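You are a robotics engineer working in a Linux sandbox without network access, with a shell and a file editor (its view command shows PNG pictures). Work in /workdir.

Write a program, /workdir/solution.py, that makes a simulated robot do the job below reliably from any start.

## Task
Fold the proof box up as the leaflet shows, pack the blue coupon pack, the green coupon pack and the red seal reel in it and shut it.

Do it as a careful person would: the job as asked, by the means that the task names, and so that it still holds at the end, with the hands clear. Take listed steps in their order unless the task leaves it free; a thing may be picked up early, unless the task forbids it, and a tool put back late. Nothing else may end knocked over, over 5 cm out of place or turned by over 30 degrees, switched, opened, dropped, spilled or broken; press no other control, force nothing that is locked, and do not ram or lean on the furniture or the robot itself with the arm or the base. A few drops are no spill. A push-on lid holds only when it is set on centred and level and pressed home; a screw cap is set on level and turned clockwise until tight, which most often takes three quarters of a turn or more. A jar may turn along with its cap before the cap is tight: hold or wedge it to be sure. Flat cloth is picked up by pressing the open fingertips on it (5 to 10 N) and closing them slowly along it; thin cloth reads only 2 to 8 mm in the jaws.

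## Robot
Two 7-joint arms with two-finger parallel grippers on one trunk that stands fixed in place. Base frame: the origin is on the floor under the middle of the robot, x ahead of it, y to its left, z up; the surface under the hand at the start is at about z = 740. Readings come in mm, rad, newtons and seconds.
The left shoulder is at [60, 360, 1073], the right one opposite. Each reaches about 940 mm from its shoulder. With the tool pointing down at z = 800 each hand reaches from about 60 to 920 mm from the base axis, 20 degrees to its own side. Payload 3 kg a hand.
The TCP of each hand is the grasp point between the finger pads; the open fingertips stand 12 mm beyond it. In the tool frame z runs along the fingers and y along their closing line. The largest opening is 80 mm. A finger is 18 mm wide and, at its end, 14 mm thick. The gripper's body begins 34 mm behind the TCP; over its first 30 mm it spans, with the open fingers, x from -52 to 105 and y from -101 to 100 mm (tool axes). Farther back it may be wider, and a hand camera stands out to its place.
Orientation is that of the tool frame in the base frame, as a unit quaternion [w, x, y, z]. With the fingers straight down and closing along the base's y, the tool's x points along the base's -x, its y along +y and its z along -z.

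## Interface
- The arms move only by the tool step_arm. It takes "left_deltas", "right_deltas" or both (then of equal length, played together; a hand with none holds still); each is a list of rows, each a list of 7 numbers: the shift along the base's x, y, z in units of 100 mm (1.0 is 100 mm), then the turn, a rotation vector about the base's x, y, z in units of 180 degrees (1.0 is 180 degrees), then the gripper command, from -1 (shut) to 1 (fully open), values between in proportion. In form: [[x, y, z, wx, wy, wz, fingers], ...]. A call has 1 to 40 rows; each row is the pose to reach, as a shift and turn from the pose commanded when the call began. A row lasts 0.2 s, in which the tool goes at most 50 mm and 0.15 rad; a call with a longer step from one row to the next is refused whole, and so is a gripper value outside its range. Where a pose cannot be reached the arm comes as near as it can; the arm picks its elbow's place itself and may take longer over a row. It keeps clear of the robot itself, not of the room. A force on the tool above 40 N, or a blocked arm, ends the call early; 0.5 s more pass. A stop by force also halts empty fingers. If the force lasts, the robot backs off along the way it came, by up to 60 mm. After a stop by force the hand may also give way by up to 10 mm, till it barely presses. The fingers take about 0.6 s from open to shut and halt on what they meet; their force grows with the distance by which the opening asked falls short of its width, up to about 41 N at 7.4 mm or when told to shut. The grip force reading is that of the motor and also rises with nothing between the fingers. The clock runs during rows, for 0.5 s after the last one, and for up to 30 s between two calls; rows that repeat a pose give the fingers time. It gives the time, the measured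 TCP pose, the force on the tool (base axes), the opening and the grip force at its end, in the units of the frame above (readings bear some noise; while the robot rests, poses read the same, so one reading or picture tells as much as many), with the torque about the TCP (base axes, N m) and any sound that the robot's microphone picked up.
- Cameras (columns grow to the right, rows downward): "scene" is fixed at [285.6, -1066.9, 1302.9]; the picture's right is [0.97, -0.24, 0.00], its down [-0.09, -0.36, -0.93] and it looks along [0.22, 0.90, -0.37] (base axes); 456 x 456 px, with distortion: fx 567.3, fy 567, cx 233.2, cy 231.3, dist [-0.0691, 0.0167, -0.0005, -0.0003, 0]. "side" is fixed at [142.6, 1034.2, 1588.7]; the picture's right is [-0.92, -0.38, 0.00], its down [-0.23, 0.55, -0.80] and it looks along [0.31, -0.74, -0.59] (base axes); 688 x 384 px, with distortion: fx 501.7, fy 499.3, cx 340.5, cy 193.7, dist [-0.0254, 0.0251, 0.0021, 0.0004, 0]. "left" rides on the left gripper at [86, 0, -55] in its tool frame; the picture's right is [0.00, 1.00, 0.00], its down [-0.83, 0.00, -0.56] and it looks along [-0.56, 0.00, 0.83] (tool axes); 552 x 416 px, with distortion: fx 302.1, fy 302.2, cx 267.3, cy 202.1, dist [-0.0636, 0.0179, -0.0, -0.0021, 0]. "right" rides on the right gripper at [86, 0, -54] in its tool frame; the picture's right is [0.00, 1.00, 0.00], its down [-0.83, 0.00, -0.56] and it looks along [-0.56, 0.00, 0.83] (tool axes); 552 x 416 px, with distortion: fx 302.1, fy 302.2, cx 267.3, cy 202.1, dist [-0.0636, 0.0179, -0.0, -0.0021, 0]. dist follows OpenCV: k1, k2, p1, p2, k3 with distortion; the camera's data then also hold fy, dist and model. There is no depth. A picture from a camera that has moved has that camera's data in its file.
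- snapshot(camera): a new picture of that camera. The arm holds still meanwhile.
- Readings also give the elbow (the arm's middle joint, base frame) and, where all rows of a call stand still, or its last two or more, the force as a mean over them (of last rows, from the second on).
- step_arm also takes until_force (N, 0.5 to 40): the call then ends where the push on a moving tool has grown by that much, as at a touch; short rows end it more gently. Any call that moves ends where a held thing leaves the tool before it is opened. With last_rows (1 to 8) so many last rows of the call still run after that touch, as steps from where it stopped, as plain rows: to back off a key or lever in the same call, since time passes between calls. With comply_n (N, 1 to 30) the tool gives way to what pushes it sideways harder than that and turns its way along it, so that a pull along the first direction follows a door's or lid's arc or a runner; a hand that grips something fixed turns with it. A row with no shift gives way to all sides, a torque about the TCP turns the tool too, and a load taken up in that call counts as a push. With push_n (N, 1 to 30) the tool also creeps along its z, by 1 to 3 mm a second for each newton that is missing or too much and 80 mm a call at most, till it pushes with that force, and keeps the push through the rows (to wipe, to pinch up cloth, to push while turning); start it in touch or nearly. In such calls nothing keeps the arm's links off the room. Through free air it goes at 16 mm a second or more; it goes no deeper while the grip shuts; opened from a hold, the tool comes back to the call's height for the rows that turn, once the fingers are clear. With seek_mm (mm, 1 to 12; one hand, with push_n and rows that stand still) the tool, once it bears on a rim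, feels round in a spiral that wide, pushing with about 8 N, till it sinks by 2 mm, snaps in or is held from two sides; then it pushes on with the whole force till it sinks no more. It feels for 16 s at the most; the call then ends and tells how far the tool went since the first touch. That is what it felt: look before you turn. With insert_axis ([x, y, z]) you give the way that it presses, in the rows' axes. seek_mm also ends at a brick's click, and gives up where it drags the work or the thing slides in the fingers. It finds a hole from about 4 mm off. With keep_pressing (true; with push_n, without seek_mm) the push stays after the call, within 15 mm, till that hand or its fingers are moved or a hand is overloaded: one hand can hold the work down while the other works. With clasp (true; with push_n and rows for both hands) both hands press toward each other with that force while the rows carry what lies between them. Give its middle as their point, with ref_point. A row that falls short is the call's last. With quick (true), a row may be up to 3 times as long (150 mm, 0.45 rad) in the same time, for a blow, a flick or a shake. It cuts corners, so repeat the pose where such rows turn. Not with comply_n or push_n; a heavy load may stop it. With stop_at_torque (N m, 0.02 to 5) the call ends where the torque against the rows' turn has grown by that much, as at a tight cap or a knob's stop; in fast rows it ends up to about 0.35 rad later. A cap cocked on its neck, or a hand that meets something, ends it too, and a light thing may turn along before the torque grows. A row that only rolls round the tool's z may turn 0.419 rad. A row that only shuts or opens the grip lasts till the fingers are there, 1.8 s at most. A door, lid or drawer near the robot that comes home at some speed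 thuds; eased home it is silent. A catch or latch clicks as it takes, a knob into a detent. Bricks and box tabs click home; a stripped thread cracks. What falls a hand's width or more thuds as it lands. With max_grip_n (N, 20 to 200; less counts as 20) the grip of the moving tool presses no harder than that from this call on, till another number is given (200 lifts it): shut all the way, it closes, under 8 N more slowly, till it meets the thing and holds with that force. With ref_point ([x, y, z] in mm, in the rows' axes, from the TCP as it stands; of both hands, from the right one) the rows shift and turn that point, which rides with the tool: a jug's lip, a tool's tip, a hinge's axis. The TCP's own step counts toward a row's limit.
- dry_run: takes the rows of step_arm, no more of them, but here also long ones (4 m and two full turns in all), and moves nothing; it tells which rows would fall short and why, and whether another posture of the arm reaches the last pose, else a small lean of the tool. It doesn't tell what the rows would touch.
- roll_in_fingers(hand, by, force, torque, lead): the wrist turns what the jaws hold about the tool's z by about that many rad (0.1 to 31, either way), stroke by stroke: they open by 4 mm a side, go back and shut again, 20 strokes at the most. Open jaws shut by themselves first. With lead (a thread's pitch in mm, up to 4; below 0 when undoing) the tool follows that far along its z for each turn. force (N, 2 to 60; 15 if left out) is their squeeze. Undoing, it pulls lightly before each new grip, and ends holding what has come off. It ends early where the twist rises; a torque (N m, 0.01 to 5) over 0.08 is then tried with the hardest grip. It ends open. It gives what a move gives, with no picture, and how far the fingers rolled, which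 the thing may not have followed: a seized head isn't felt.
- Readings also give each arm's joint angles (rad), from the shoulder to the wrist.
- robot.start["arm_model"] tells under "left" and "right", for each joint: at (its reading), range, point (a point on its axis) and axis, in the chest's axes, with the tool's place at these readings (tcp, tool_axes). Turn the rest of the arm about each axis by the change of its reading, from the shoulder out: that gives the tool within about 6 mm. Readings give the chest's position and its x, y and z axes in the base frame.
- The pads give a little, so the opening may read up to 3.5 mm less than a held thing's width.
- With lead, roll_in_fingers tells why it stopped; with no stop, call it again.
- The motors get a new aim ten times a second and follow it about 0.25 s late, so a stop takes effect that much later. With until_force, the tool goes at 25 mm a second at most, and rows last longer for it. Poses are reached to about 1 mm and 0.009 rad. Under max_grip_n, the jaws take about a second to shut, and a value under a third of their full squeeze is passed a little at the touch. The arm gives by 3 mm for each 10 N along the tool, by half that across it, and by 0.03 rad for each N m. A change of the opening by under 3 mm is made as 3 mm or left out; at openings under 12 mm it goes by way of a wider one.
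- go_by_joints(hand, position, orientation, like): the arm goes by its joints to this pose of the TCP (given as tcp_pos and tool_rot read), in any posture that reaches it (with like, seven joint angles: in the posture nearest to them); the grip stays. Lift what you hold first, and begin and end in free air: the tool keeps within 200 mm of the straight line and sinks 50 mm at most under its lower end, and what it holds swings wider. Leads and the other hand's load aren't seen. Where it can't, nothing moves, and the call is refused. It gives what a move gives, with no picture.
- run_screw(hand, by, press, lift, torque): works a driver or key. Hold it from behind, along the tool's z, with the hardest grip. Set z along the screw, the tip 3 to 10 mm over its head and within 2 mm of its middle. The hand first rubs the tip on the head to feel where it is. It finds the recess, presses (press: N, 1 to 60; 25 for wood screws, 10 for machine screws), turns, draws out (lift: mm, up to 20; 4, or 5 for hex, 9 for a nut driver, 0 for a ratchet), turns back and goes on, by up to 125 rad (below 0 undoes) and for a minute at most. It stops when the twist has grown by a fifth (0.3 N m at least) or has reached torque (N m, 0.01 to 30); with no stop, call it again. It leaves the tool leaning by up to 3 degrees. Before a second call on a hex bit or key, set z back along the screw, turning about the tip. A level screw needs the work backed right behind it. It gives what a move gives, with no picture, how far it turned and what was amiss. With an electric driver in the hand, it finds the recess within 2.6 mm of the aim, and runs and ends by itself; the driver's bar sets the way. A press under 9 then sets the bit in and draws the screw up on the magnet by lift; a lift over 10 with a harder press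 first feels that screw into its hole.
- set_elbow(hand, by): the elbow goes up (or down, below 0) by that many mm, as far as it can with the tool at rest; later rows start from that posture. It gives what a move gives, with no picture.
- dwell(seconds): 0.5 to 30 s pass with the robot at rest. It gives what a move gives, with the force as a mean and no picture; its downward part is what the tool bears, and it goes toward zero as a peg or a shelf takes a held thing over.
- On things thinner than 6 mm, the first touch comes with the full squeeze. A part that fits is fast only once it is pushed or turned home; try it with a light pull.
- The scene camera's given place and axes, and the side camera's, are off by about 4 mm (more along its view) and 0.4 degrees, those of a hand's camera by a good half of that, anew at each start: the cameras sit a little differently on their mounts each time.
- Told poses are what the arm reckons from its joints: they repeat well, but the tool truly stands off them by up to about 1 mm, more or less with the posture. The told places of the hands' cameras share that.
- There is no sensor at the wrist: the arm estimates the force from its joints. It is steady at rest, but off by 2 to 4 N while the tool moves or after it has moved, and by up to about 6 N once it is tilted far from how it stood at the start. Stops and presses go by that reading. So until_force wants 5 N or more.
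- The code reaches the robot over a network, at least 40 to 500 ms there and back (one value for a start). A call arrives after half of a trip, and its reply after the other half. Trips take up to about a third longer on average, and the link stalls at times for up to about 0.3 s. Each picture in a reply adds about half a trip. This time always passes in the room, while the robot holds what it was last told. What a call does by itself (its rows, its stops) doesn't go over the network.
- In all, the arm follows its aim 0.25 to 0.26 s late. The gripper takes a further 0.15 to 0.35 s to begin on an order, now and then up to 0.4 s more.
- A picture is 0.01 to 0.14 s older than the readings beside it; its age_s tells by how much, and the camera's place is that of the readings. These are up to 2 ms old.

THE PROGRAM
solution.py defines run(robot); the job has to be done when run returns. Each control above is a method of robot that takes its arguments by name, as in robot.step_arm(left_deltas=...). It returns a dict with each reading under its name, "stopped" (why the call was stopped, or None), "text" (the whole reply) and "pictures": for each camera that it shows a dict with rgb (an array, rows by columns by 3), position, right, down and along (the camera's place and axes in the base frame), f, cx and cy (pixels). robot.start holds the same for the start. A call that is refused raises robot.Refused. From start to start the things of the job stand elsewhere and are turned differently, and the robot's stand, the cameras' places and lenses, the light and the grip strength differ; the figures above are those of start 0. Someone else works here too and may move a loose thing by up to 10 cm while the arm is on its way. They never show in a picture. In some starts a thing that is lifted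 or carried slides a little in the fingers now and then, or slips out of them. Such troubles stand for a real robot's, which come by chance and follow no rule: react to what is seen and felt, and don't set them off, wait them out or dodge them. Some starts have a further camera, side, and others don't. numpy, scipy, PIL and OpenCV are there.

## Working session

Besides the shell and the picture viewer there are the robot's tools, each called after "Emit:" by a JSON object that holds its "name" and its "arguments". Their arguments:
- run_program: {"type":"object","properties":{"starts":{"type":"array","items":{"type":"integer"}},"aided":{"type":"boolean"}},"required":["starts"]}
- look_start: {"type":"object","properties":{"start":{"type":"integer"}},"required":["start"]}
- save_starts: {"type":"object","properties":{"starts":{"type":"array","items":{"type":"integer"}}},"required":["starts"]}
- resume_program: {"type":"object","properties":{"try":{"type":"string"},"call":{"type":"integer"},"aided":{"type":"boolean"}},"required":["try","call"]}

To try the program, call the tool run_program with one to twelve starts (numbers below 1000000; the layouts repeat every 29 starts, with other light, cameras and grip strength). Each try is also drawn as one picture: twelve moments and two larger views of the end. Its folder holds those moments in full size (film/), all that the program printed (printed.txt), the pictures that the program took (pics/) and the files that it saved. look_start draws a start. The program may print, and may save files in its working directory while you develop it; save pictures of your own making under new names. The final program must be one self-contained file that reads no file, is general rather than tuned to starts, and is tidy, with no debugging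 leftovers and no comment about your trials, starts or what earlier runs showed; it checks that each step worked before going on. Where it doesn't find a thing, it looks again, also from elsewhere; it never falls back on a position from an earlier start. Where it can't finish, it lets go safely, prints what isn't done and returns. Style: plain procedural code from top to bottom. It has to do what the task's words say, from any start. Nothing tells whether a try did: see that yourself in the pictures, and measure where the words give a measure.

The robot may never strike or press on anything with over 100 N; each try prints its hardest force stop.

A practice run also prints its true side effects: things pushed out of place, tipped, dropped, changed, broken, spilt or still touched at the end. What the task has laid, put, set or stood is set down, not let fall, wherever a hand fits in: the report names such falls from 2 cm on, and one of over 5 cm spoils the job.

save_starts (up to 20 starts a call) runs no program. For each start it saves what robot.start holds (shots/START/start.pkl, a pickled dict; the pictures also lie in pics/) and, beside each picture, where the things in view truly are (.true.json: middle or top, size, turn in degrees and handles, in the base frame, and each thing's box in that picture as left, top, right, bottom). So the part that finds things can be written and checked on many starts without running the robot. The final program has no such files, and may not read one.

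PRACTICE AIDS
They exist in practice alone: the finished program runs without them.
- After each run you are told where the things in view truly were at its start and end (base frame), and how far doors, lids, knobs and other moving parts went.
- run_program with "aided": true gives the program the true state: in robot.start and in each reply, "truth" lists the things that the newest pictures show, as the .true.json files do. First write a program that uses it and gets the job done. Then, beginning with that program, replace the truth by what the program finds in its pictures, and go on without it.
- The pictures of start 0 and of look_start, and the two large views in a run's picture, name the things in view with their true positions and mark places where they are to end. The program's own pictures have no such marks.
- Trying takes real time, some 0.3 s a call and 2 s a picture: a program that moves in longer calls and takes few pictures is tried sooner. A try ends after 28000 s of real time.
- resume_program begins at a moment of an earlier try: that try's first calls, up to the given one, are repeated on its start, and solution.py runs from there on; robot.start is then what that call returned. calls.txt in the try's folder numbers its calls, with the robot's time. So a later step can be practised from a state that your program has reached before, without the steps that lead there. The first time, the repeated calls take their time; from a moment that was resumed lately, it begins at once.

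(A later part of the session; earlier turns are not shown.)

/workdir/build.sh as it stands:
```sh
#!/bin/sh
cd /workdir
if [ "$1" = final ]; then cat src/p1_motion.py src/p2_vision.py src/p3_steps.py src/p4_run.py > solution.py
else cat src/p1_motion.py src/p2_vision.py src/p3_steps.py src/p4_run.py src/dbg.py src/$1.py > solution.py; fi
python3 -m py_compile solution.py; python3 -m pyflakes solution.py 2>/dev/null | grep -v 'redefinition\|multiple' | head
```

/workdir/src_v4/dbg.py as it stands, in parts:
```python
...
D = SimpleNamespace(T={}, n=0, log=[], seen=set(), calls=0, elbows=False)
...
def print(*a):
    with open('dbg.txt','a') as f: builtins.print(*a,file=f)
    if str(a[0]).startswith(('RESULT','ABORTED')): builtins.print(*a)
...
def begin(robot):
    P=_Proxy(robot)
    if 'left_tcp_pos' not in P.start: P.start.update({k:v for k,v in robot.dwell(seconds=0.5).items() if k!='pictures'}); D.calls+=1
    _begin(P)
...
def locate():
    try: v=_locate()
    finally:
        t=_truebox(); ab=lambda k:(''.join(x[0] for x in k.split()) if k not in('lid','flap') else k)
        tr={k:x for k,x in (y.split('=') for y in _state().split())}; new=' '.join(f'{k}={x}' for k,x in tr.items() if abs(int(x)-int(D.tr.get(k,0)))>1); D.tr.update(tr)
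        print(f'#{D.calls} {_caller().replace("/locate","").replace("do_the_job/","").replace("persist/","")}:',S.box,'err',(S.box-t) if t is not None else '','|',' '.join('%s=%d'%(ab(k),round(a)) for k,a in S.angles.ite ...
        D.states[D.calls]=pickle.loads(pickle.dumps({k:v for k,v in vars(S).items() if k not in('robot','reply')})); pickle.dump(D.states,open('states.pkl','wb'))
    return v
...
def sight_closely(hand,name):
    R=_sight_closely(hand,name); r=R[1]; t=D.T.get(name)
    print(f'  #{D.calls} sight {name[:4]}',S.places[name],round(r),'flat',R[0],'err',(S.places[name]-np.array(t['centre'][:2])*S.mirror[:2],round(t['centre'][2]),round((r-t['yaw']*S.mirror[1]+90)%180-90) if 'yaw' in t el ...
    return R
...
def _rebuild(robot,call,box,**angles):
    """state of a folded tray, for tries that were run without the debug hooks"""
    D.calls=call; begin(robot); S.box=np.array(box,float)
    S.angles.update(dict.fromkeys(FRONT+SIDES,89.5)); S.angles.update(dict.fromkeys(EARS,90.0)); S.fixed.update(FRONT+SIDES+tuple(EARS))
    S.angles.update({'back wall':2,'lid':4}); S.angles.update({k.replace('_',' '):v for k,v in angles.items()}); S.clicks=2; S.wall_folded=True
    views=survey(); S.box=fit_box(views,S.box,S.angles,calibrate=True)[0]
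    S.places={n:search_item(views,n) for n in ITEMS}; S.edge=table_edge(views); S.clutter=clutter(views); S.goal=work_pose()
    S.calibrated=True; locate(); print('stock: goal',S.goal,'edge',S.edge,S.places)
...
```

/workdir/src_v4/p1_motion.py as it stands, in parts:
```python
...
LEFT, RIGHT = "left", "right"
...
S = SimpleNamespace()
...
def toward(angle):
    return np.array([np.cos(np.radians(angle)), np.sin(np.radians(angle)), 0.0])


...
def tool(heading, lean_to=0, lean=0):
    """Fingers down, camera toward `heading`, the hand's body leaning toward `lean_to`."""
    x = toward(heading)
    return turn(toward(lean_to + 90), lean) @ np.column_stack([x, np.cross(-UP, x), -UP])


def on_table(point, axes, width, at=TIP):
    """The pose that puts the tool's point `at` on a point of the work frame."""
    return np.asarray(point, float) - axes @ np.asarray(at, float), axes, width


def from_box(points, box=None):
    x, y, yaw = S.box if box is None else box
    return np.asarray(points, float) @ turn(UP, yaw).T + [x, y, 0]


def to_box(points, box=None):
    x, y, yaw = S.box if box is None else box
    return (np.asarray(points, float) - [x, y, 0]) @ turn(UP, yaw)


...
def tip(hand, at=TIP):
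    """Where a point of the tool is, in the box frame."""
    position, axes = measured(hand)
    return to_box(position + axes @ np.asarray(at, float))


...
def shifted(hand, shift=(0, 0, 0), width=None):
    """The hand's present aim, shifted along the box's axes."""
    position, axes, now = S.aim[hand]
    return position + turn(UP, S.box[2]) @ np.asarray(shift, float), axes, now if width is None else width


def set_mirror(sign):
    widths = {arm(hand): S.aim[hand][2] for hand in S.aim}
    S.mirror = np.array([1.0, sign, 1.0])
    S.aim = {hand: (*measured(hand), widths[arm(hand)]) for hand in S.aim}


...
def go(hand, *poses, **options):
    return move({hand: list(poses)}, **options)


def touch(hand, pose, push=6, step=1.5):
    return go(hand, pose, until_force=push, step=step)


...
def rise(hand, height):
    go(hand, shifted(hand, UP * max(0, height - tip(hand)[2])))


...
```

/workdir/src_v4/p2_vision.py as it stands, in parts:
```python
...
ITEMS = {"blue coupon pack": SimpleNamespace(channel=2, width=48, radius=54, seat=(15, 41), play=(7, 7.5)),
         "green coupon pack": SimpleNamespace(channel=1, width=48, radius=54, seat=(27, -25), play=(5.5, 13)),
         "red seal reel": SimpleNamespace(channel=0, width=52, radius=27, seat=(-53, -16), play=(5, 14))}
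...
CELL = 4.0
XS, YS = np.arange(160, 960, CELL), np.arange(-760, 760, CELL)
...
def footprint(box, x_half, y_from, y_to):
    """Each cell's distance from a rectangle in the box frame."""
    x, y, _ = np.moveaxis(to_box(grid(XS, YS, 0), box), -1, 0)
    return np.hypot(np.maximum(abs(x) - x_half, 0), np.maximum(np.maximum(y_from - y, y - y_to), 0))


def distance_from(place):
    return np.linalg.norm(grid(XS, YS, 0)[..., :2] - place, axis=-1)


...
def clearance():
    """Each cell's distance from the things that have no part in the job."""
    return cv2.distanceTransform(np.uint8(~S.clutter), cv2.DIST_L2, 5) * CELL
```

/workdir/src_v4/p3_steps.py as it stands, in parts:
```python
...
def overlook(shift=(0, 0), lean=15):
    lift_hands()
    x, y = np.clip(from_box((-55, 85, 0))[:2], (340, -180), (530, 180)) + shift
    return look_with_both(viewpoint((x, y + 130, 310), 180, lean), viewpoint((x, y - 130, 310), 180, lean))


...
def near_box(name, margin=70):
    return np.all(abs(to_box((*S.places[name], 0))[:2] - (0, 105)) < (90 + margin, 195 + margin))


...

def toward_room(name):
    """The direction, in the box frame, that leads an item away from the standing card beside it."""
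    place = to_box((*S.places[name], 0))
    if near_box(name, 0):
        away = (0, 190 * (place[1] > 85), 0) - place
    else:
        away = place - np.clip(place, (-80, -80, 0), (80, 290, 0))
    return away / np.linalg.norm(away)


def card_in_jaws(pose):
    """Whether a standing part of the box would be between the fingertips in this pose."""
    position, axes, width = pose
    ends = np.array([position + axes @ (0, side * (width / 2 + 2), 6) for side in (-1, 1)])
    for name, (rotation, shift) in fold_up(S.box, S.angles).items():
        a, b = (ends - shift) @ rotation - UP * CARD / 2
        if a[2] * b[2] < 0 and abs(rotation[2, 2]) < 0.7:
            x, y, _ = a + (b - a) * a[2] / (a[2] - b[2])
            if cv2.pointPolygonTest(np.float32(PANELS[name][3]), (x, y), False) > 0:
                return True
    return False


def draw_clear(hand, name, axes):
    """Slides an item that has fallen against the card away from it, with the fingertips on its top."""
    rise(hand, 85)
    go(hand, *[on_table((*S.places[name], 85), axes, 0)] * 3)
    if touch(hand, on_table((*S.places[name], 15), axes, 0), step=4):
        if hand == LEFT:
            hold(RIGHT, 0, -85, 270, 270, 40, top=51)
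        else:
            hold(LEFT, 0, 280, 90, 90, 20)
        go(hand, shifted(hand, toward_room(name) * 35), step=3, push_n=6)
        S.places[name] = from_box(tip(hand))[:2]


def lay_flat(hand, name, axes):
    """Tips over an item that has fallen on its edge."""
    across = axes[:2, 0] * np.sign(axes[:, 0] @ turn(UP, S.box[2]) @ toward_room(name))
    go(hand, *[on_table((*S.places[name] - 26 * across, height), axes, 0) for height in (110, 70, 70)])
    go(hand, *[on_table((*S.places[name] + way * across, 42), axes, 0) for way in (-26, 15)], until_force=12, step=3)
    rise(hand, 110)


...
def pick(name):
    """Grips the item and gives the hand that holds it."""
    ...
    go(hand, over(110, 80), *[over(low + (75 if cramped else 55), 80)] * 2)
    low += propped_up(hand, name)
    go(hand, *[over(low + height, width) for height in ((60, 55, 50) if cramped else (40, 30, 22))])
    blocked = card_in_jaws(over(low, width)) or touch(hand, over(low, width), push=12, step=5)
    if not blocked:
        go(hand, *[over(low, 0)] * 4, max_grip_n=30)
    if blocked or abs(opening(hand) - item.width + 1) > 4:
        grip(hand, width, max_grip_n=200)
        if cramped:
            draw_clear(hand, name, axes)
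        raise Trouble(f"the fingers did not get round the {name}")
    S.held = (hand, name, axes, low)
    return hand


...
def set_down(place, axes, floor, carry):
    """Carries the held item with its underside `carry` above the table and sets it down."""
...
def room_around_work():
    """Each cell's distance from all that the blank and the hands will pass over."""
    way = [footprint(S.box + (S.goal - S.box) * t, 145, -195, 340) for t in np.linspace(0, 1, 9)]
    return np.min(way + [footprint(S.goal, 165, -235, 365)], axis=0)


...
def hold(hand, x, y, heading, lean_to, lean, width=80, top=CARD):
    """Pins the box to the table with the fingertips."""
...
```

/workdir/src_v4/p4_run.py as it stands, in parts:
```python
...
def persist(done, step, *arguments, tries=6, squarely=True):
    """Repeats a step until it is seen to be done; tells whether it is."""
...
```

```bash
cd /workdir; python3 dev/m.py 6 0.55 153:f0,f11; cp dev/a.png dev/b.png; ls runs/153_start271/pics/*.png | xargs -n1 basename | tr '\n' ' '; echo; grep -n -i 'limit\|left the tool\|thud' runs/153_start26[457]/calls.txt runs/151_start2{47,51}/calls.txt runs/152_start260/calls.txt | cut -c1-300 | head -20; tail -5 runs/153_start265/calls.txt | cut -c1-250
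```

```text
(880, 2112, 3) 20
000_left.png 000_right.png 000_scene.png 000_side.png 002_left.png 003_right.png 005_left.png 007_right.png 009_left.png 010_right.png 012_right.png 013_left.png 016_right.png 017_left.png 019_right.png 020_left.png 022_right.png 024_left.png 028_left.png 030_left.png 048_left.png 052_left.png 078_right.png 079_left.png 081_right.png 082_left.png 085_right.png 086_left.png 088_right.png 089_left.png 093_right.png 094_left.png 131_right.png 132_left.png 164_right.png 165_left.png 213_right.png 214_left.png 242_right.png 243_left.png 285_right.png 286_left.png 311_right.png 312_left.png 314_right.png 315_left.png 328_right.png 329_left.png 362_right.png 363_left.png 372_right.png 373_left.png 404_right.png 405_left.png 434_right.png 435_left.png 437_right.png 438_left.png 441_right.png 442_left.png 445_left.png 447_left.png 454_right.png 455_left.png 457_right.png 458_left.png 461_left.png 463_left.png 465_left.png 477_right.png 478_left.png 480_right.png 481_left.png 484_left.png 486_left.png 498_right.png 499_left.png 501_right.png 502_left.png 505_left.png 507_left.png 518_right.png 519_left.png 521_right.png 522_left.png 526_left.png 528_left.png 540_left.png 544_right.png 545_left.png 547_right.png 548_left.png 553_left.png 556_left.png 567_left.png 570_right.png 571_left.png 573_right.png 574_left.png 578_right.png 580_right.png 592_right.png 596_right.png 597_left.png 621_right.png 622_left.png 624_right.png 625_left.png 644_right.png 645_left.png 
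485 819.2 s step_arm
486 823.4 s step_arm
487 824.6 s go_by_joints
488 824.7 s snapshot
489 824.9 s snapshot
```

View /workdir/dev/b.png

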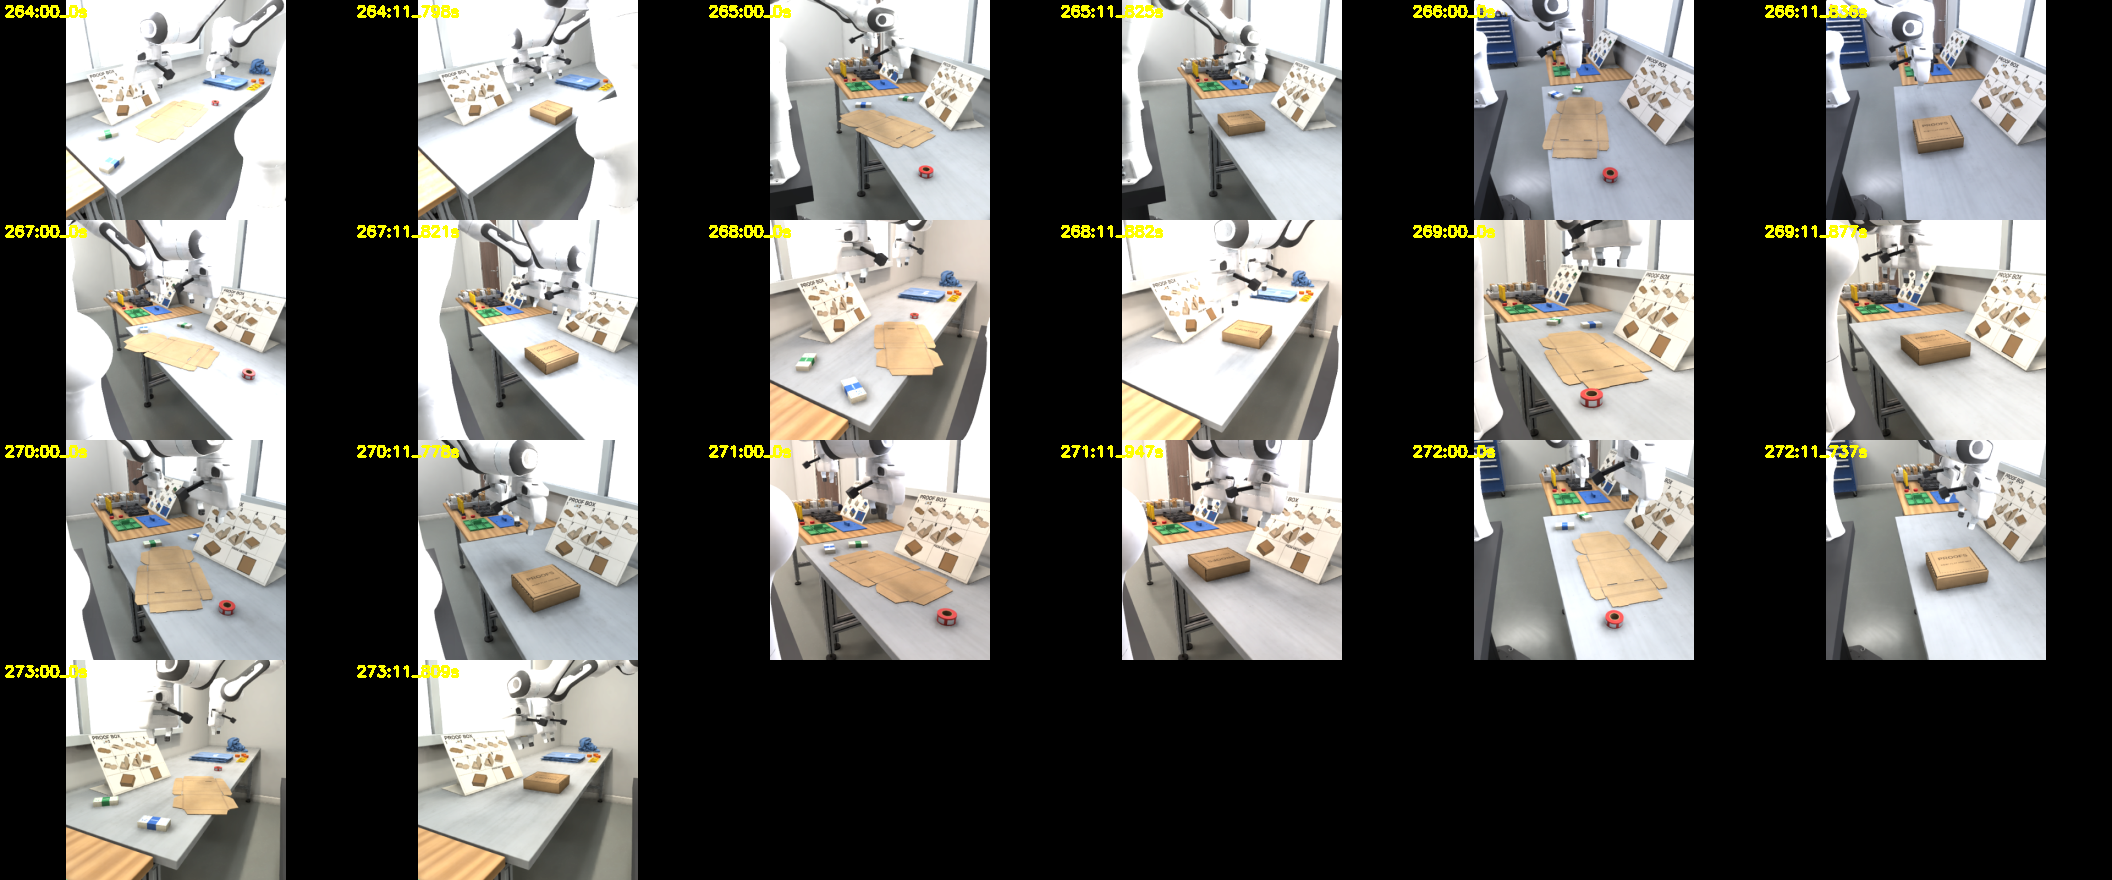

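```bash
cd /workdir; python3 dev/m.py 4 0.85 153_271:c445,c447,c463,c465,c484,c486,c505,c507,c526,c528,c540,c597
```

```text
(1062, 1876, 3) 12
```

View /workdir/dev/a.png

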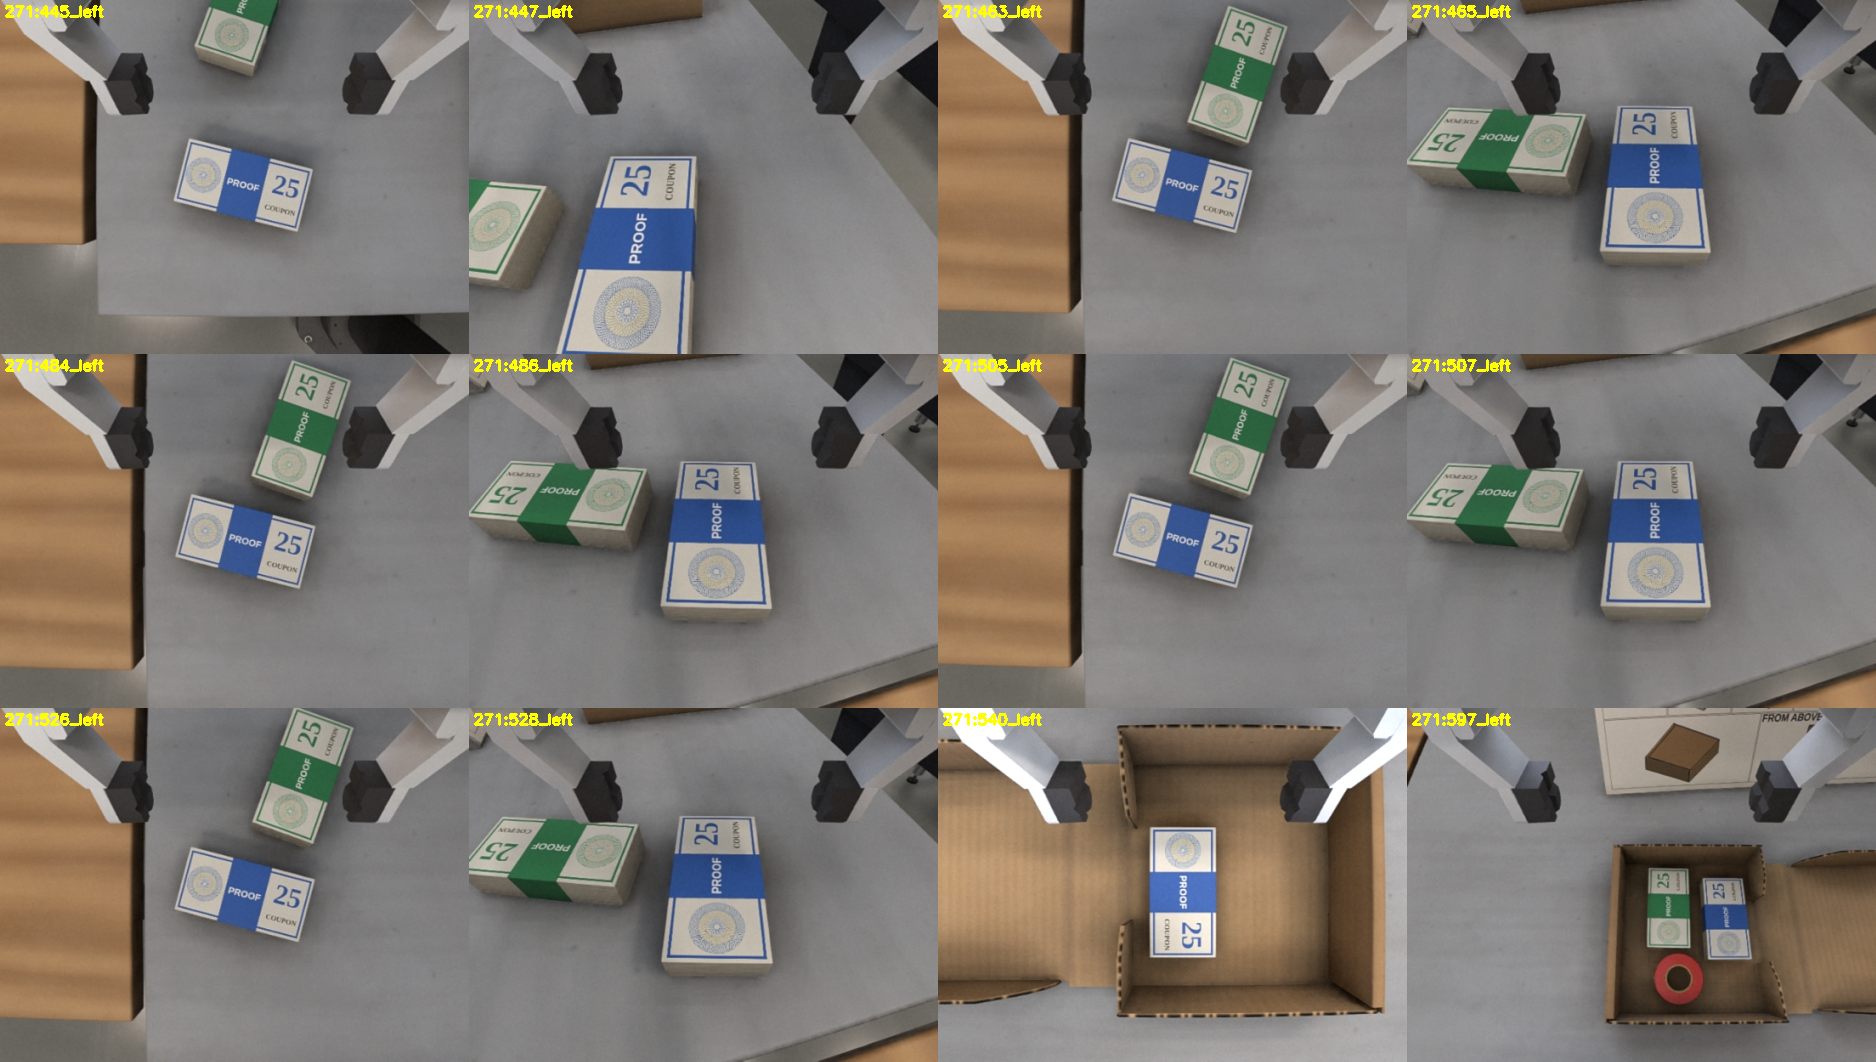

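```bash
cd /workdir; sed -n 298,356p src/p3_steps.py; cat src/t8.py; sed -n 1,181p src/dbg.py
```

```text
    over_lid = to_box((*S.places[name], 0))[1] > 90
    set_down(from_box((*ITEMS[name].seat, 0))[:2], tool(180 + S.box[2]), CARD, box_height() + 18 if over_lid else 68)
    flat, direction = sight_closely(hand, name)
    locate()
    askew = 0 if "reel" in name else abs((direction - S.box[2] + 90) % 180 - 90)
    if flat:
        S.off_seat[name] = max(*abs(to_box((*S.places[name], 0))[:2] - ITEMS[name].seat) / ITEMS[name].play, askew / 7.5)


# ---------------------------------------------------------------- laying the blank out

WORK_Y = -114


def work_pose():
    """Where the blank is to lie: square to the robot, with room for the hands on both long sides."""
    beyond = S.clutter[:, (YS > WORK_Y - 130) & (YS < WORK_Y + 340)].any(1) & (XS > S.edge + 150)
    farthest = XS[beyond].min(initial=900) - 200
    return np.array([max(min(max(500, S.edge + 160), farthest, 570), S.edge + 110, 400), WORK_Y, 0])


def room_around_work():
    """Each cell's distance from all that the blank and the hands will pass over."""
    way = [footprint(S.box + (S.goal - S.box) * t, 145, -195, 340) for t in np.linspace(0, 1, 9)]
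    return np.min(way + [footprint(S.goal, 165, -235, 365)], axis=0)


def in_the_way(name):
    return room_around_work().flat[distance_from(S.places[name]).argmin()] < ITEMS[name].radius


def free_place(name):
    """The place nearest to an item that is roomy, or else as roomy as can be; and whether it is roomy."""
    radius, place = ITEMS[name].radius, S.places[name]
    margins = [clearance() - 25, room_around_work() - 20]
    margins += [distance_from(S.places[neighbour]) - ITEMS[neighbour].radius - 10 for neighbour in ITEMS.keys() - {name}]
    in_reach = ((XS > max(S.edge + radius + 15, 300)) & (XS < 790))[:, None] & (YS * place[1] > 0) & (abs(YS) < 560)
    room = np.where(in_reach, np.minimum(np.min(margins, axis=0) - radius, 0), -np.inf)
    if room.max() < -35:
        raise Trouble(f"there is no free place for the {name}")
    i, j = np.unravel_index((distance_from(place) - 30 * room).argmin(), room.shape)
    return (XS[i], YS[j]), room[i, j] >= 0


def park(name):
    """Sets an item aside, out of the way of the folding."""
    place, roomy = free_place(name)
    hand = pick(name)
    set_down(place, tool(heading_of(hand, S.aim[hand][1]) if roomy else 180), 0, 30)
    stand_by(hand)


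def lies_well(slack=1.0):
    return np.all(abs(S.box - S.goal) < np.array([7, 15, 3]) * slack)


def slide_box():
    """Slides the box to its place with a fingertip of each hand pressed lightly on it.

def _carry_standing(name,x,y,axis):
    """grips the standing reel across its diameter and stands it at a point of the box frame"""
    hand=RIGHT; lift_hands(); stand_by(LEFT); flat,d=sight_closely(hand,name); ax=tool((d-115)%180+115)
    go(hand,on_table((*S.places[name],110),ax,70),on_table((*S.places[name],60),ax,70)); go(hand,on_table((*S.places[name],16),ax,66),step=8)
    go(hand,*[shifted(hand,width=0)]*4,max_grip_n=30); S.held=(hand,name,ax,16)
    go(hand,shifted(hand,UP*70),step=10); go(hand,*[on_box((x,y,86),tool(axis),0)]*2,step=20)
    touch(hand,on_box((x,y,14),tool(axis),0),step=4); S.held=None; grip(hand,58,max_grip_n=200); wait(1); go(hand,shifted(hand,UP*45),step=5); rise(hand,130)
    S.places[name]=from_box((x,y,0))[:2]
def _restand(name):
    """takes the flat reel out and stands it on its rim on the table"""
    hand=pick(name); p=np.array([560.,-380.]); set_down(p,tool(180),0,68); sight_closely(hand,name); p=S.places[name]
    at=(0,0,0); a,b=tool(180,0,42),tool(180,180,48)
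    go(hand,on_table((*p,110),a,75,at),on_table((*p,50),a,75,at)); go(hand,on_table((*p,18),a,70,at),step=6)
    go(hand,*[shifted(hand,width=0)]*4,max_grip_n=30); go(hand,on_table((*p,60),a,0,at),on_table((*p,60),b,0,at),step=10)
    touch(hand,on_table((*p,20),b,0,at),step=3); grip(hand,62,max_grip_n=200); rise(hand,130)
def run(robot):
    _rebuild(robot,490,(483,-115,0),near_wing=88,far_wing=89,flap=69); D.max_troubles=999
    name='red seal reel'
    for k,case in enumerate(eval(open('/workdir/case.txt').read())):
        for _ in range(3*(k>0)):
            try: _restand(name)
            except Trouble as e: let_go()
            survey(); S.places[name]=np.array(D.T[name]['centre'][:2])
            if D.T[name]['centre'][2]>760: break
        try: _carry_standing(name,*case)
        except Trouble as e: print('RESULT setup',e); let_go()
        S.off_seat.pop(name,None); S.lost.add(name); overlook(); t=D.T[name]; n0=D.troubles
        was=to_box((np.array(t['centre'])-UP*740))
        ok=persist(lambda: S.off_seat.get(name, np.inf) < 1, pack, name, tries=4, squarely=False)
        print('RESULT',case,was,ok,'troubles',D.troubles-n0,[to_box((np.array(D.T[n]['centre'])-UP*740)).round() for n in ITEMS])
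        if not ok: break

# ---------------------------------------------------------------- DEBUG (not part of the final file)
import pickle, traceback, sys
np.set_printoptions(suppress=True, precision=1, linewidth=150)
D = SimpleNamespace(T={}, n=0, log=[], seen=set(), calls=0, elbows=False)
import builtins
def print(*a):
    with open('dbg.txt','a') as f: builtins.print(*a,file=f)
    if str(a[0]).startswith(('RESULT','ABORTED')): builtins.print(*a)
def _caller():
    names=[f.name for f in traceback.extract_stack() if f.filename==__file__ and not f.name.startswith('_') and f.name not in('run','move','go','touch','step_arm','snapshot','dwell','<module>','<lambda>','<listcomp>','<dictcomp>','attempt','call','look','look_with_both','overlook','faulty')]
    return '/'.join(names[-3:])
def elbow_swing(hand):
    shoulder = np.array(S.robot.start["arm_model"][arm(hand)]["point"][0]) + S.reply["chest position"]
    reach = np.cross(np.array(S.reply[arm(hand) + "_tcp_pos"]) - shoulder, UP)
    return abs((S.reply[arm(hand) + "_elbow"] - shoulder) @ reach) / np.linalg.norm(reach)
class _Proxy:
    def __init__(s, robot): s.r=robot; s.start=dict(robot.start); s.start.setdefault('arm_model',{'left':{'point':[[60,360,0]]},'right':{'point':[[60,-360,0]]}}); s.Refused=robot.Refused; s._note(robot.start)
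    def _note(s, r):
        if r.get('truth'):
            D.seen=set()
            for t in r['truth']:
                n=t['name'].replace('proof box ',''); D.T[n]=t; D.seen.add(n)
    def __getattr__(s, name):
        def call(**kw):
            r=getattr(s.r,name)(**kw); s._note(r); D.calls+=1
            if name=='snapshot':
                D.n+=1
                pic={k:v for k,v in r['pictures'][kw['camera']].items() if k!='rgb'}
                D.log.append(dict(call=D.calls,cam=kw['camera'],pic=pic,truth=r.get('truth'),who=_caller(),mirror=S.mirror[1],box=np.array(S.box),angles=dict(getattr(S,'angles',{})),
                                  reply={k:v for k,v in S.reply.items() if k not in('pictures','truth','text','arm_model')}))
                pickle.dump(D.log,open('log.pkl','wb'))
            elif name=='step_arm':
                extra=[l for l in r['text'].split('\n') if not l.startswith(('time','left_','right_','chest','stopped','left joints','right joints','stops so far','truth'))]
                bad='out of reach' in r['text'] or (r['stopped'] and 'as much' not in r['stopped'])
                if bad or any('thud' in l or 'click' in l for l in extra):
                    print(f"  #{D.calls} [{r['time']:.0f}] {_caller()}", (r['stopped'] or '')[:100], *[l[:160] for l in extra], *[(h[0],np.array(r[h+'_tcp_pos']).round().tolist(),r[h+'_force']) for h in ('left','right') if h+'_deltas' in kw])
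            if name=='go_by_joints': print(f'  #{D.calls} go_by_joints',kw['hand'],r['stopped'] or '')
            if D.elbows and name!='snapshot' and name!='dry_run' and 'left_elbow' in r:
                S.reply=r
                for h in (LEFT,RIGHT):
                    e=elbow_swing(h)
                    if abs(e-D.sw.get(h,0))>70: print(f'  #{D.calls} {_caller()} {name} {h} elbow swing {e:.0f}',r[arm(h)+'_joint angles']); D.sw[h]=e
            return r
        return call
_PIV={'right side':(91.5,0),'left side':(-91.5,0),'front wall':(0,-86.5),'back wall':(0,86.5)}
def _truebox():
    T={n:D.T[n] for n in D.seen}; m=S.mirror[1]
    P=[(0,0)] if 'proof box' in T else []; Q=[T['proof box']['centre'][:2]] if P else []
    for n in _PIV:
        if n in T: P.append(_PIV[n]); Q.append(T[n]['pivot'][:2])
    if 'lid' in T and abs(T.get('back wall',{'now':9})['now'])<3: P.append((0,134.5)); Q.append(T['lid']['pivot'][:2])
    if 'lid flap' in T and abs(T['lid flap']['pivot'][2]-741.5)<8: P.append((0,297.7)); Q.append(T['lid flap']['pivot'][:2])
    if len(P)<3: return None
    P=np.array(P,float)@[1,1j]; Q=np.array(Q,float)@[1,1j]
    e=np.sum((Q-Q.mean())*np.conj(P-P.mean())); e/=abs(e); o=Q.mean()-e*P.mean(); yaw=np.degrees(np.angle(e))
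    if m<0: yaw=(180-yaw+180)%360-180
    return np.array([o.real,o.imag*m,yaw])
def _state():
    return ' '.join((''.join(x[0] for x in k.split()) if k!='lid' else k)+'=%d'%round(t['now']) for k,t in sorted(D.T.items()) if 'now' in t and k in D.seen and abs(t['now'])>0.6)
_begin=begin
def begin(robot):
    P=_Proxy(robot)
    if 'left_tcp_pos' not in P.start: P.start.update({k:v for k,v in robot.dwell(seconds=0.5).items() if k!='pictures'}); D.calls+=1
    _begin(P)
_locate=locate
def locate():
    try: v=_locate()
    finally:
        t=_truebox(); ab=lambda k:(''.join(x[0] for x in k.split()) if k not in('lid','flap') else k)
        tr={k:x for k,x in (y.split('=') for y in _state().split())}; new=' '.join(f'{k}={x}' for k,x in tr.items() if abs(int(x)-int(D.tr.get(k,0)))>1); D.tr.update(tr)
        print(f'#{D.calls} {_caller().replace("/locate","").replace("do_the_job/","").replace("persist/","")}:',S.box,'err',(S.box-t) if t is not None else '','|',' '.join('%s=%d'%(ab(k),round(a)) for k,a in S.angles.items() if a and k not in S.fixed),'| TRUE',new)
        D.states[D.calls]=pickle.loads(pickle.dumps({k:v for k,v in vars(S).items() if k not in('robot','reply')})); pickle.dump(D.states,open('states.pkl','wb'))
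    return v
D.states={}; D.sw={}; D.tr={}
_sight_closely=sight_closely
def sight_closely(hand,name):
    R=_sight_closely(hand,name); r=R[1]; t=D.T.get(name)
    print(f'  #{D.calls} sight {name[:4]}',S.places[name],round(r),'flat',R[0],'err',(S.places[name]-np.array(t['centre'][:2])*S.mirror[:2],round(t['centre'][2]),round((r-t['yaw']*S.mirror[1]+90)%180-90) if 'yaw' in t else '') if t else '')
    return R
_let_go=let_go
def let_go():
    e=sys.exc_info()[1]
    print('  TROUBLE',D.calls,[(f.name,f.lineno) for f in traceback.extract_tb(e.__traceback__)][1:] if e else ''); S.robot.r.snapshot(camera='scene'); D.calls+=1
    D.troubles+=1
    if D.troubles>D.max_troubles: raise SystemExit
    _let_go()
D.troubles=0; D.max_troubles=9
_take_stock=take_stock
def take_stock():
    _take_stock(); print('stock: goal',S.goal,'edge',S.edge,{k[:4]:v.round().tolist() for k,v in S.places.items()})
def _resume(robot,run,call,**more):
    global take_stock,in_the_way
    D.calls=call; begin(robot); st=pickle.load(open(f'/workdir/runs/{run}/states.pkl','rb'))[call]; vars(S).update(st); vars(S).update(more)
    take_stock=lambda:None
    if S.calibrated: in_the_way=lambda n:False
def _peek(h,tag=''):
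    look(h); print('  peek',D.calls,tag,_truebox(),_state(),'tilt',D.T.get('proof box',{}).get('tilt'),force(LEFT),force(RIGHT))
def _fine(h,tag=''):
    look(h); T=D.T; print('  fine',D.calls,tag,' '.join('%s=%.1f'%(''.join(x[0] for x in k.split()),t['now']) for k,t in sorted(T.items()) if 'now' in t and k in D.seen and abs(t['now'])>3),'| tip',tip(other(h)),'w',opening(other(h)),S.reply[arm(other(h))+'_grip_force'],force(other(h)),'clicks',S.clicks)
def _leaf():
    L=[np.array([*t['centre'][:2],t['yaw']]) for e in D.log for t in e.get('truth') or [] if t['name']=='leaflet']
    return L[-1]-L[0] if L else None
def _job():
    try:
        r=do_the_job(); lift_hands(200); S.robot.snapshot(camera='scene'); survey(); print('RESULT',r,'leaflet moved',_leaf())
    except SystemExit: print('ABORTED')
def _trace(hand,eye,names,scene=False):
    """peek after each move of `hand` made inside the named functions"""
    global move
    inner=move
    def traced(ways,**kw):
        r=inner(ways,**kw)
        st=[f for f in traceback.extract_stack() if f.name in names]
        if st and list(ways)==[hand] and sum(f.name=='traced' for f in traceback.extract_stack())==1:
            _fine(eye,f'L{st[-1].lineno} {"STOP" if r else ""}')
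            if scene: S.robot.r.snapshot(camera='scene'); D.calls+=1
        return r
    move=traced
def _lidtrace(names):
    global move
    inner=move
    def traced(ways,**kw):
        try: r=inner(ways,**kw)
        finally:
            st=[f for f in traceback.extract_stack() if f.name in names]
            if st and sum(f.name=='traced' for f in traceback.extract_stack())==1 and not any(f.name in('start_lid','hold_tray','locate') for f in traceback.extract_stack()):
                S.robot.snapshot(camera='scene'); T=D.T; m=S.mirror
                g=lambda n:(round(T[n]['now'],1) if n in D.seen else None)
                pv=lambda n:(to_box((np.array(T[n]['pivot'])-UP*740)*m)[1:] if n in D.seen else None)
                print(f'  {D.calls} L{st[-1].lineno}',list(ways)[0][0],'bw',_bw(),'lid',g('lid'),'lf',g('lid flap'),'ears',g('left back ear'),g('right back ear'),'tilt',T.get('proof box',{}).get('tilt'),'fwY',pv('front wall'),'flaphinge',pv('lid flap'),'L',tip(LEFT,(-9,0,12))[1:],force(LEFT)[1:],'R',tip(RIGHT,(-9,0,12))[1:],force(RIGHT)[1:])
        return r
    move=traced
def _bw():
    """back wall angle from the truth, also where the wall itself is not in view"""
    T=D.T
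    if 'back wall' in D.seen: return round(T['back wall']['now'],1)
    if 'lid' in D.seen: return round(float(np.degrees(np.arcsin(np.clip((T['lid']['pivot'][2]-741.5)/48,-1,1)))))
_back_wall_seen=back_wall_seen
def back_wall_seen():
    r=_back_wall_seen(); print(f'  #{D.calls} back_wall_seen',r,'true',_bw(),D.T['lid']['now']); D.checks+=1; return 0 if D.checks==D.force_fallback else r
D.force_fallback=0; D.checks=0
def _drop(name,x,y,heading,tries=4):
    """carries the item over a point of the box frame, lets it fall and runs the recovery"""
    D.max_troubles=999
    locate(); hand=pick(name); h=box_height()+24
    go(hand,shifted(hand,UP*(h-tip(hand)[2])),step=25)
    go(hand,*[on_box((x,y,h),tool(heading),0)]*2,step=30)
    S.held=None; grip(hand,ITEMS[name].width+6,max_grip_n=200); S.lost.add(name); S.off_seat.pop(name,None)
    _let_go(); S.troubled=True
    overlook(); t=D.T[name]
    print(f'DROP {name[:4]} at {x,y,heading} -> pic {D.n}',to_box((np.array(t['centre'])-UP*740)*S.mirror),{k:t[k] for k in('yaw','tilt') if k in t})
    ok=persist(lambda: S.off_seat.get(name, np.inf) < 1, pack, name, squarely=False,tries=tries); t=D.T[name]
    print('DROPPED',ok,to_box((np.array(t['centre'])-UP*740)*S.mirror),{k:t[k] for k in('yaw','tilt') if k in t},_state())
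    return ok
_propped_up=propped_up
def propped_up(hand,name):
    r=_propped_up(hand,name)
    if r: print('  propped',round(r),D.T[name]['centre'][2]-740 if name in D.T else '')
    return r
def _rebuild(robot,call,box,**angles):
    """state of a folded tray, for tries that were run without the debug hooks"""
    D.calls=call; begin(robot); S.box=np.array(box,float)
    S.angles.update(dict.fromkeys(FRONT+SIDES,89.5)); S.angles.update(dict.fromkeys(EARS,90.0)); S.fixed.update(FRONT+SIDES+tuple(EARS))
    S.angles.update({'back wall':2,'lid':4}); S.angles.update({k.replace('_',' '):v for k,v in angles.items()}); S.clicks=2; S.wall_folded=True
    views=survey(); S.box=fit_box(views,S.box,S.angles,calibrate=True)[0]
    S.places={n:search_item(views,n) for n in ITEMS}; S.edge=table_edge(views); S.clutter=clutter(views); S.goal=work_pose()
    S.calibrated=True; locate(); print('stock: goal',S.goal,'edge',S.edge,S.places)
def _prytrace():
    global move
    inner=move
    def traced(ways,**kw):
        r=inner(ways,**kw); f=sys._getframe()
        while f and f.f_code.co_name not in('pry','fold'): f=f.f_back
        if f and len(ways)==1 and list(ways)[0]==f.f_locals['hand']:
            h=f.f_locals['hand']; g=f; 
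            if f.f_code.co_name=='pry': D.first,D.second=f.f_locals['first'],f.f_locals['second']
            S.robot.snapshot(camera='scene'); T=D.T
            print(f'   {D.calls} {f.f_code.co_name} L{f.f_lineno}','touch' if r else '','A',tip(h,D.first)[[0,2]],'B',tip(h,D.second)[[0,2]],'F',force(h),'H',force(other(h)),'llw',T['left lid wing']['now'],np.array(T['left lid wing']['centre']),np.array(T['left lid wing']['pivot']))
        return r
    move=traced
```

```bash
cd /workdir; python3 - <<'E'
import re
p='src/p3_steps.py'; s=open(p).read()
old=s[s.index('def toward_room(name):'):s.index('def card_in_jaws')]
new='''def room_among_items(name):
    """Each cell's distance from the other items."""
    return np.min([distance_from(S.places[beside]) - ITEMS[beside].radius for beside in ITEMS.keys() - {name}], axis=0)


def toward_room(name):
    """The direction, in the box frame, that leads an item away from what stands beside it."""
    place = to_box((*S.places[name], 0))
    if near_box(name, 0):
        away = (0, 190 * (place[1] > 85), 0) - place
    else:
        room = np.min([clearance(), footprint(S.box, 90, -90, 300), room_among_items(name)], axis=0)
        room = np.where(abs(distance_from(S.places[name]) - 35) < CELL, np.minimum(room, XS[:, None] - S.edge), -np.inf)
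        i, j = np.unravel_index(room.argmax(), room.shape)
        away = to_box((XS[i], YS[j], 0)) - place
    return away / np.linalg.norm(away)


'''
s=s.replace(old,new)
old=s[s.index('def draw_clear('):s.index('def lay_flat')]
new='''def draw_clear(hand, name, axes, hold_box):
    """Slides an item away from the card or the other item that it lies against, with the fingertips on its top."""
    rise(hand, 85)
    go(hand, *[on_table((*S.places[name], 85), axes, 0)] * 3)
    if touch(hand, on_table((*S.places[name], 15), axes, 0), step=4):
        if hold_box and hand == LEFT:
            hold(RIGHT, 0, -85, 270, 270, 40, top=51)
        elif hold_box:
            hold(LEFT, 0, 280, 90, 90, 20)
        go(hand, shifted(hand, toward_room(name) * 35), step=3, push_n=6)
        S.places[name] = from_box(tip(hand))[:2]


'''
s=s.replace(old,new)
s=s.replace('''        if cramped:
            draw_clear(hand, name, axes)
''','''        if cramped or blocked:
            draw_clear(hand, name, axes, cramped)
''')
s=s.replace('''    margins = [clearance() - 25, room_around_work() - 20]
    margins += [distance_from(S.places[neighbour]) - ITEMS[neighbour].radius - 10 for neighbour in ITEMS.keys() - {name}]
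''','''    margins = [clearance() - 25, room_around_work() - 20, room_among_items(name) - 10]
''')
open(p,'w').write(s)
E
diff src_v4/p3_steps.py src/p3_steps.py
paste <(grep snapshot runs/153_start271/calls.txt | cut -d' ' -f1) <(ls runs/153_start271/pics/*.png | xargs -n1 basename | grep -v '^000') | sed -n 52,64p
```

```text
168a169,173
> def room_among_items(name):
>     """Each cell's distance from the other items."""
>     return np.min([distance_from(S.places[beside]) - ITEMS[beside].radius for beside in ITEMS.keys() - {name}], axis=0)
> 
> 
170c175
<     """The direction, in the box frame, that leads an item away from the standing card beside it."""
---
>     """The direction, in the box frame, that leads an item away from what stands beside it."""
175c180,183
<         away = place - np.clip(place, (-80, -80, 0), (80, 290, 0))
---
>         room = np.min([clearance(), footprint(S.box, 90, -90, 300), room_among_items(name)], axis=0)
>         room = np.where(abs(distance_from(S.places[name]) - 35) < CELL, np.minimum(room, XS[:, None] - S.edge), -np.inf)
>         i, j = np.unravel_index(room.argmax(), room.shape)
>         away = to_box((XS[i], YS[j], 0)) - place
192,193c200,201
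< def draw_clear(hand, name, axes):
<     """Slides an item that has fallen against the card away from it, with the fingertips on its top."""
---
> def draw_clear(hand, name, axes, hold_box):
>     """Slides an item away from the card or the other item that it lies against, with the fingertips on its top."""
197c205
<         if hand == LEFT:
---
>         if hold_box and hand == LEFT:
199c207
<         else:
---
>         elif hold_box:
258,259c266,267
<         if cramped:
<             draw_clear(hand, name, axes)
---
>         if cramped or blocked:
>             draw_clear(hand, name, axes, cramped)
332,333c340
<     margins = [clearance() - 25, room_around_work() - 20]
<     margins += [distance_from(S.places[neighbour]) - ITEMS[neighbour].radius - 10 for neighbour in ITEMS.keys() - {name}]
---
>     margins = [clearance() - 25, room_around_work() - 20, room_among_items(name) - 10]
388	435_left.png
390	437_right.png
391	438_left.png
393	441_right.png
394	442_left.png
397	445_left.png
399	447_left.png
406	454_right.png
407	455_left.png
409	457_right.png
410	458_left.png
413	461_left.png
415	463_left.png
```

```bash
cd /workdir; python3 - <<'E'
p='src/dbg.py'; s=open(p).read()
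s=s.replace("def _rebuild(robot,call,box,**angles):","def _rebuild(robot,call,box,mirror=1,**angles):").replace("D.calls=call; begin(robot); S.box=np.array(box,float)","D.calls=call; begin(robot); set_mirror(mirror); S.box=np.array(box,float)")
open(p,'w').write(s)
E
cat > src/t9.py <<'E'

def _true(name): return np.array(D.T[name]['centre'][:2])*S.mirror[:2]
def _put(name,place,heading):
    locate(); hand=pick(name); set_down(np.array(place,float),tool(heading),0,68); sight_closely(hand,name); S.off_seat.pop(name,None); return hand
def _beside(name,nb,direction,heading,dist):
    d=toward(direction)[:2]; hand=_put(name,S.places[nb]+d*(dist+32),heading); ax=tool(180)
    go(hand,*[on_table((*S.places[name],h),ax,0) for h in (110,60,60,60)]); touch(hand,on_table((*S.places[name],15),ax,0),step=4)
    p,a,w=S.aim[hand]; go(hand,(p-toward(direction)*36,a,w),step=3,push_n=6); rise(hand,130); S.places[name]=S.places[name]-d*32
def _try(name,tag):
    n0=D.troubles; overlook((0,-150)); print('CASE',tag,'pic',D.n,{k[:4]:_true(k) for k in ITEMS})
    ok=persist(lambda: S.off_seat.get(name, np.inf) < 1, pack, name, tries=5, squarely=False)
    print('RESULT',tag,ok,'troubles',D.troubles-n0,[_true(n) for n in ITEMS])
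def run(robot):
    _rebuild(robot,410,(508,-113,0),mirror=-1,near_wing=88,far_wing=89,flap=69); D.max_troubles=999
    B,G,R=ITEMS
    _try(B,'real')
    _put(G,(600,-390),180); _beside(B,G,90+180,180,50); _try(B,'side by side, outside')
    _put(G,(S.edge+165,-380),90); _beside(B,G,180,90,50); _try(B,'side by side, toward the edge')
    _put(G,(560,-430),90); _beside(B,G,90,180,74); _try(B,'T, toward the box')
    _put(G,(600,-340),180); _beside(R,G,270,180,52); _try(R,'reel at pack')
    _put(R,(600,-440),180); _beside(G,R,90,180,52); _try(G,'pack at reel')
E
./build.sh t9
```

```text
(no output)
```

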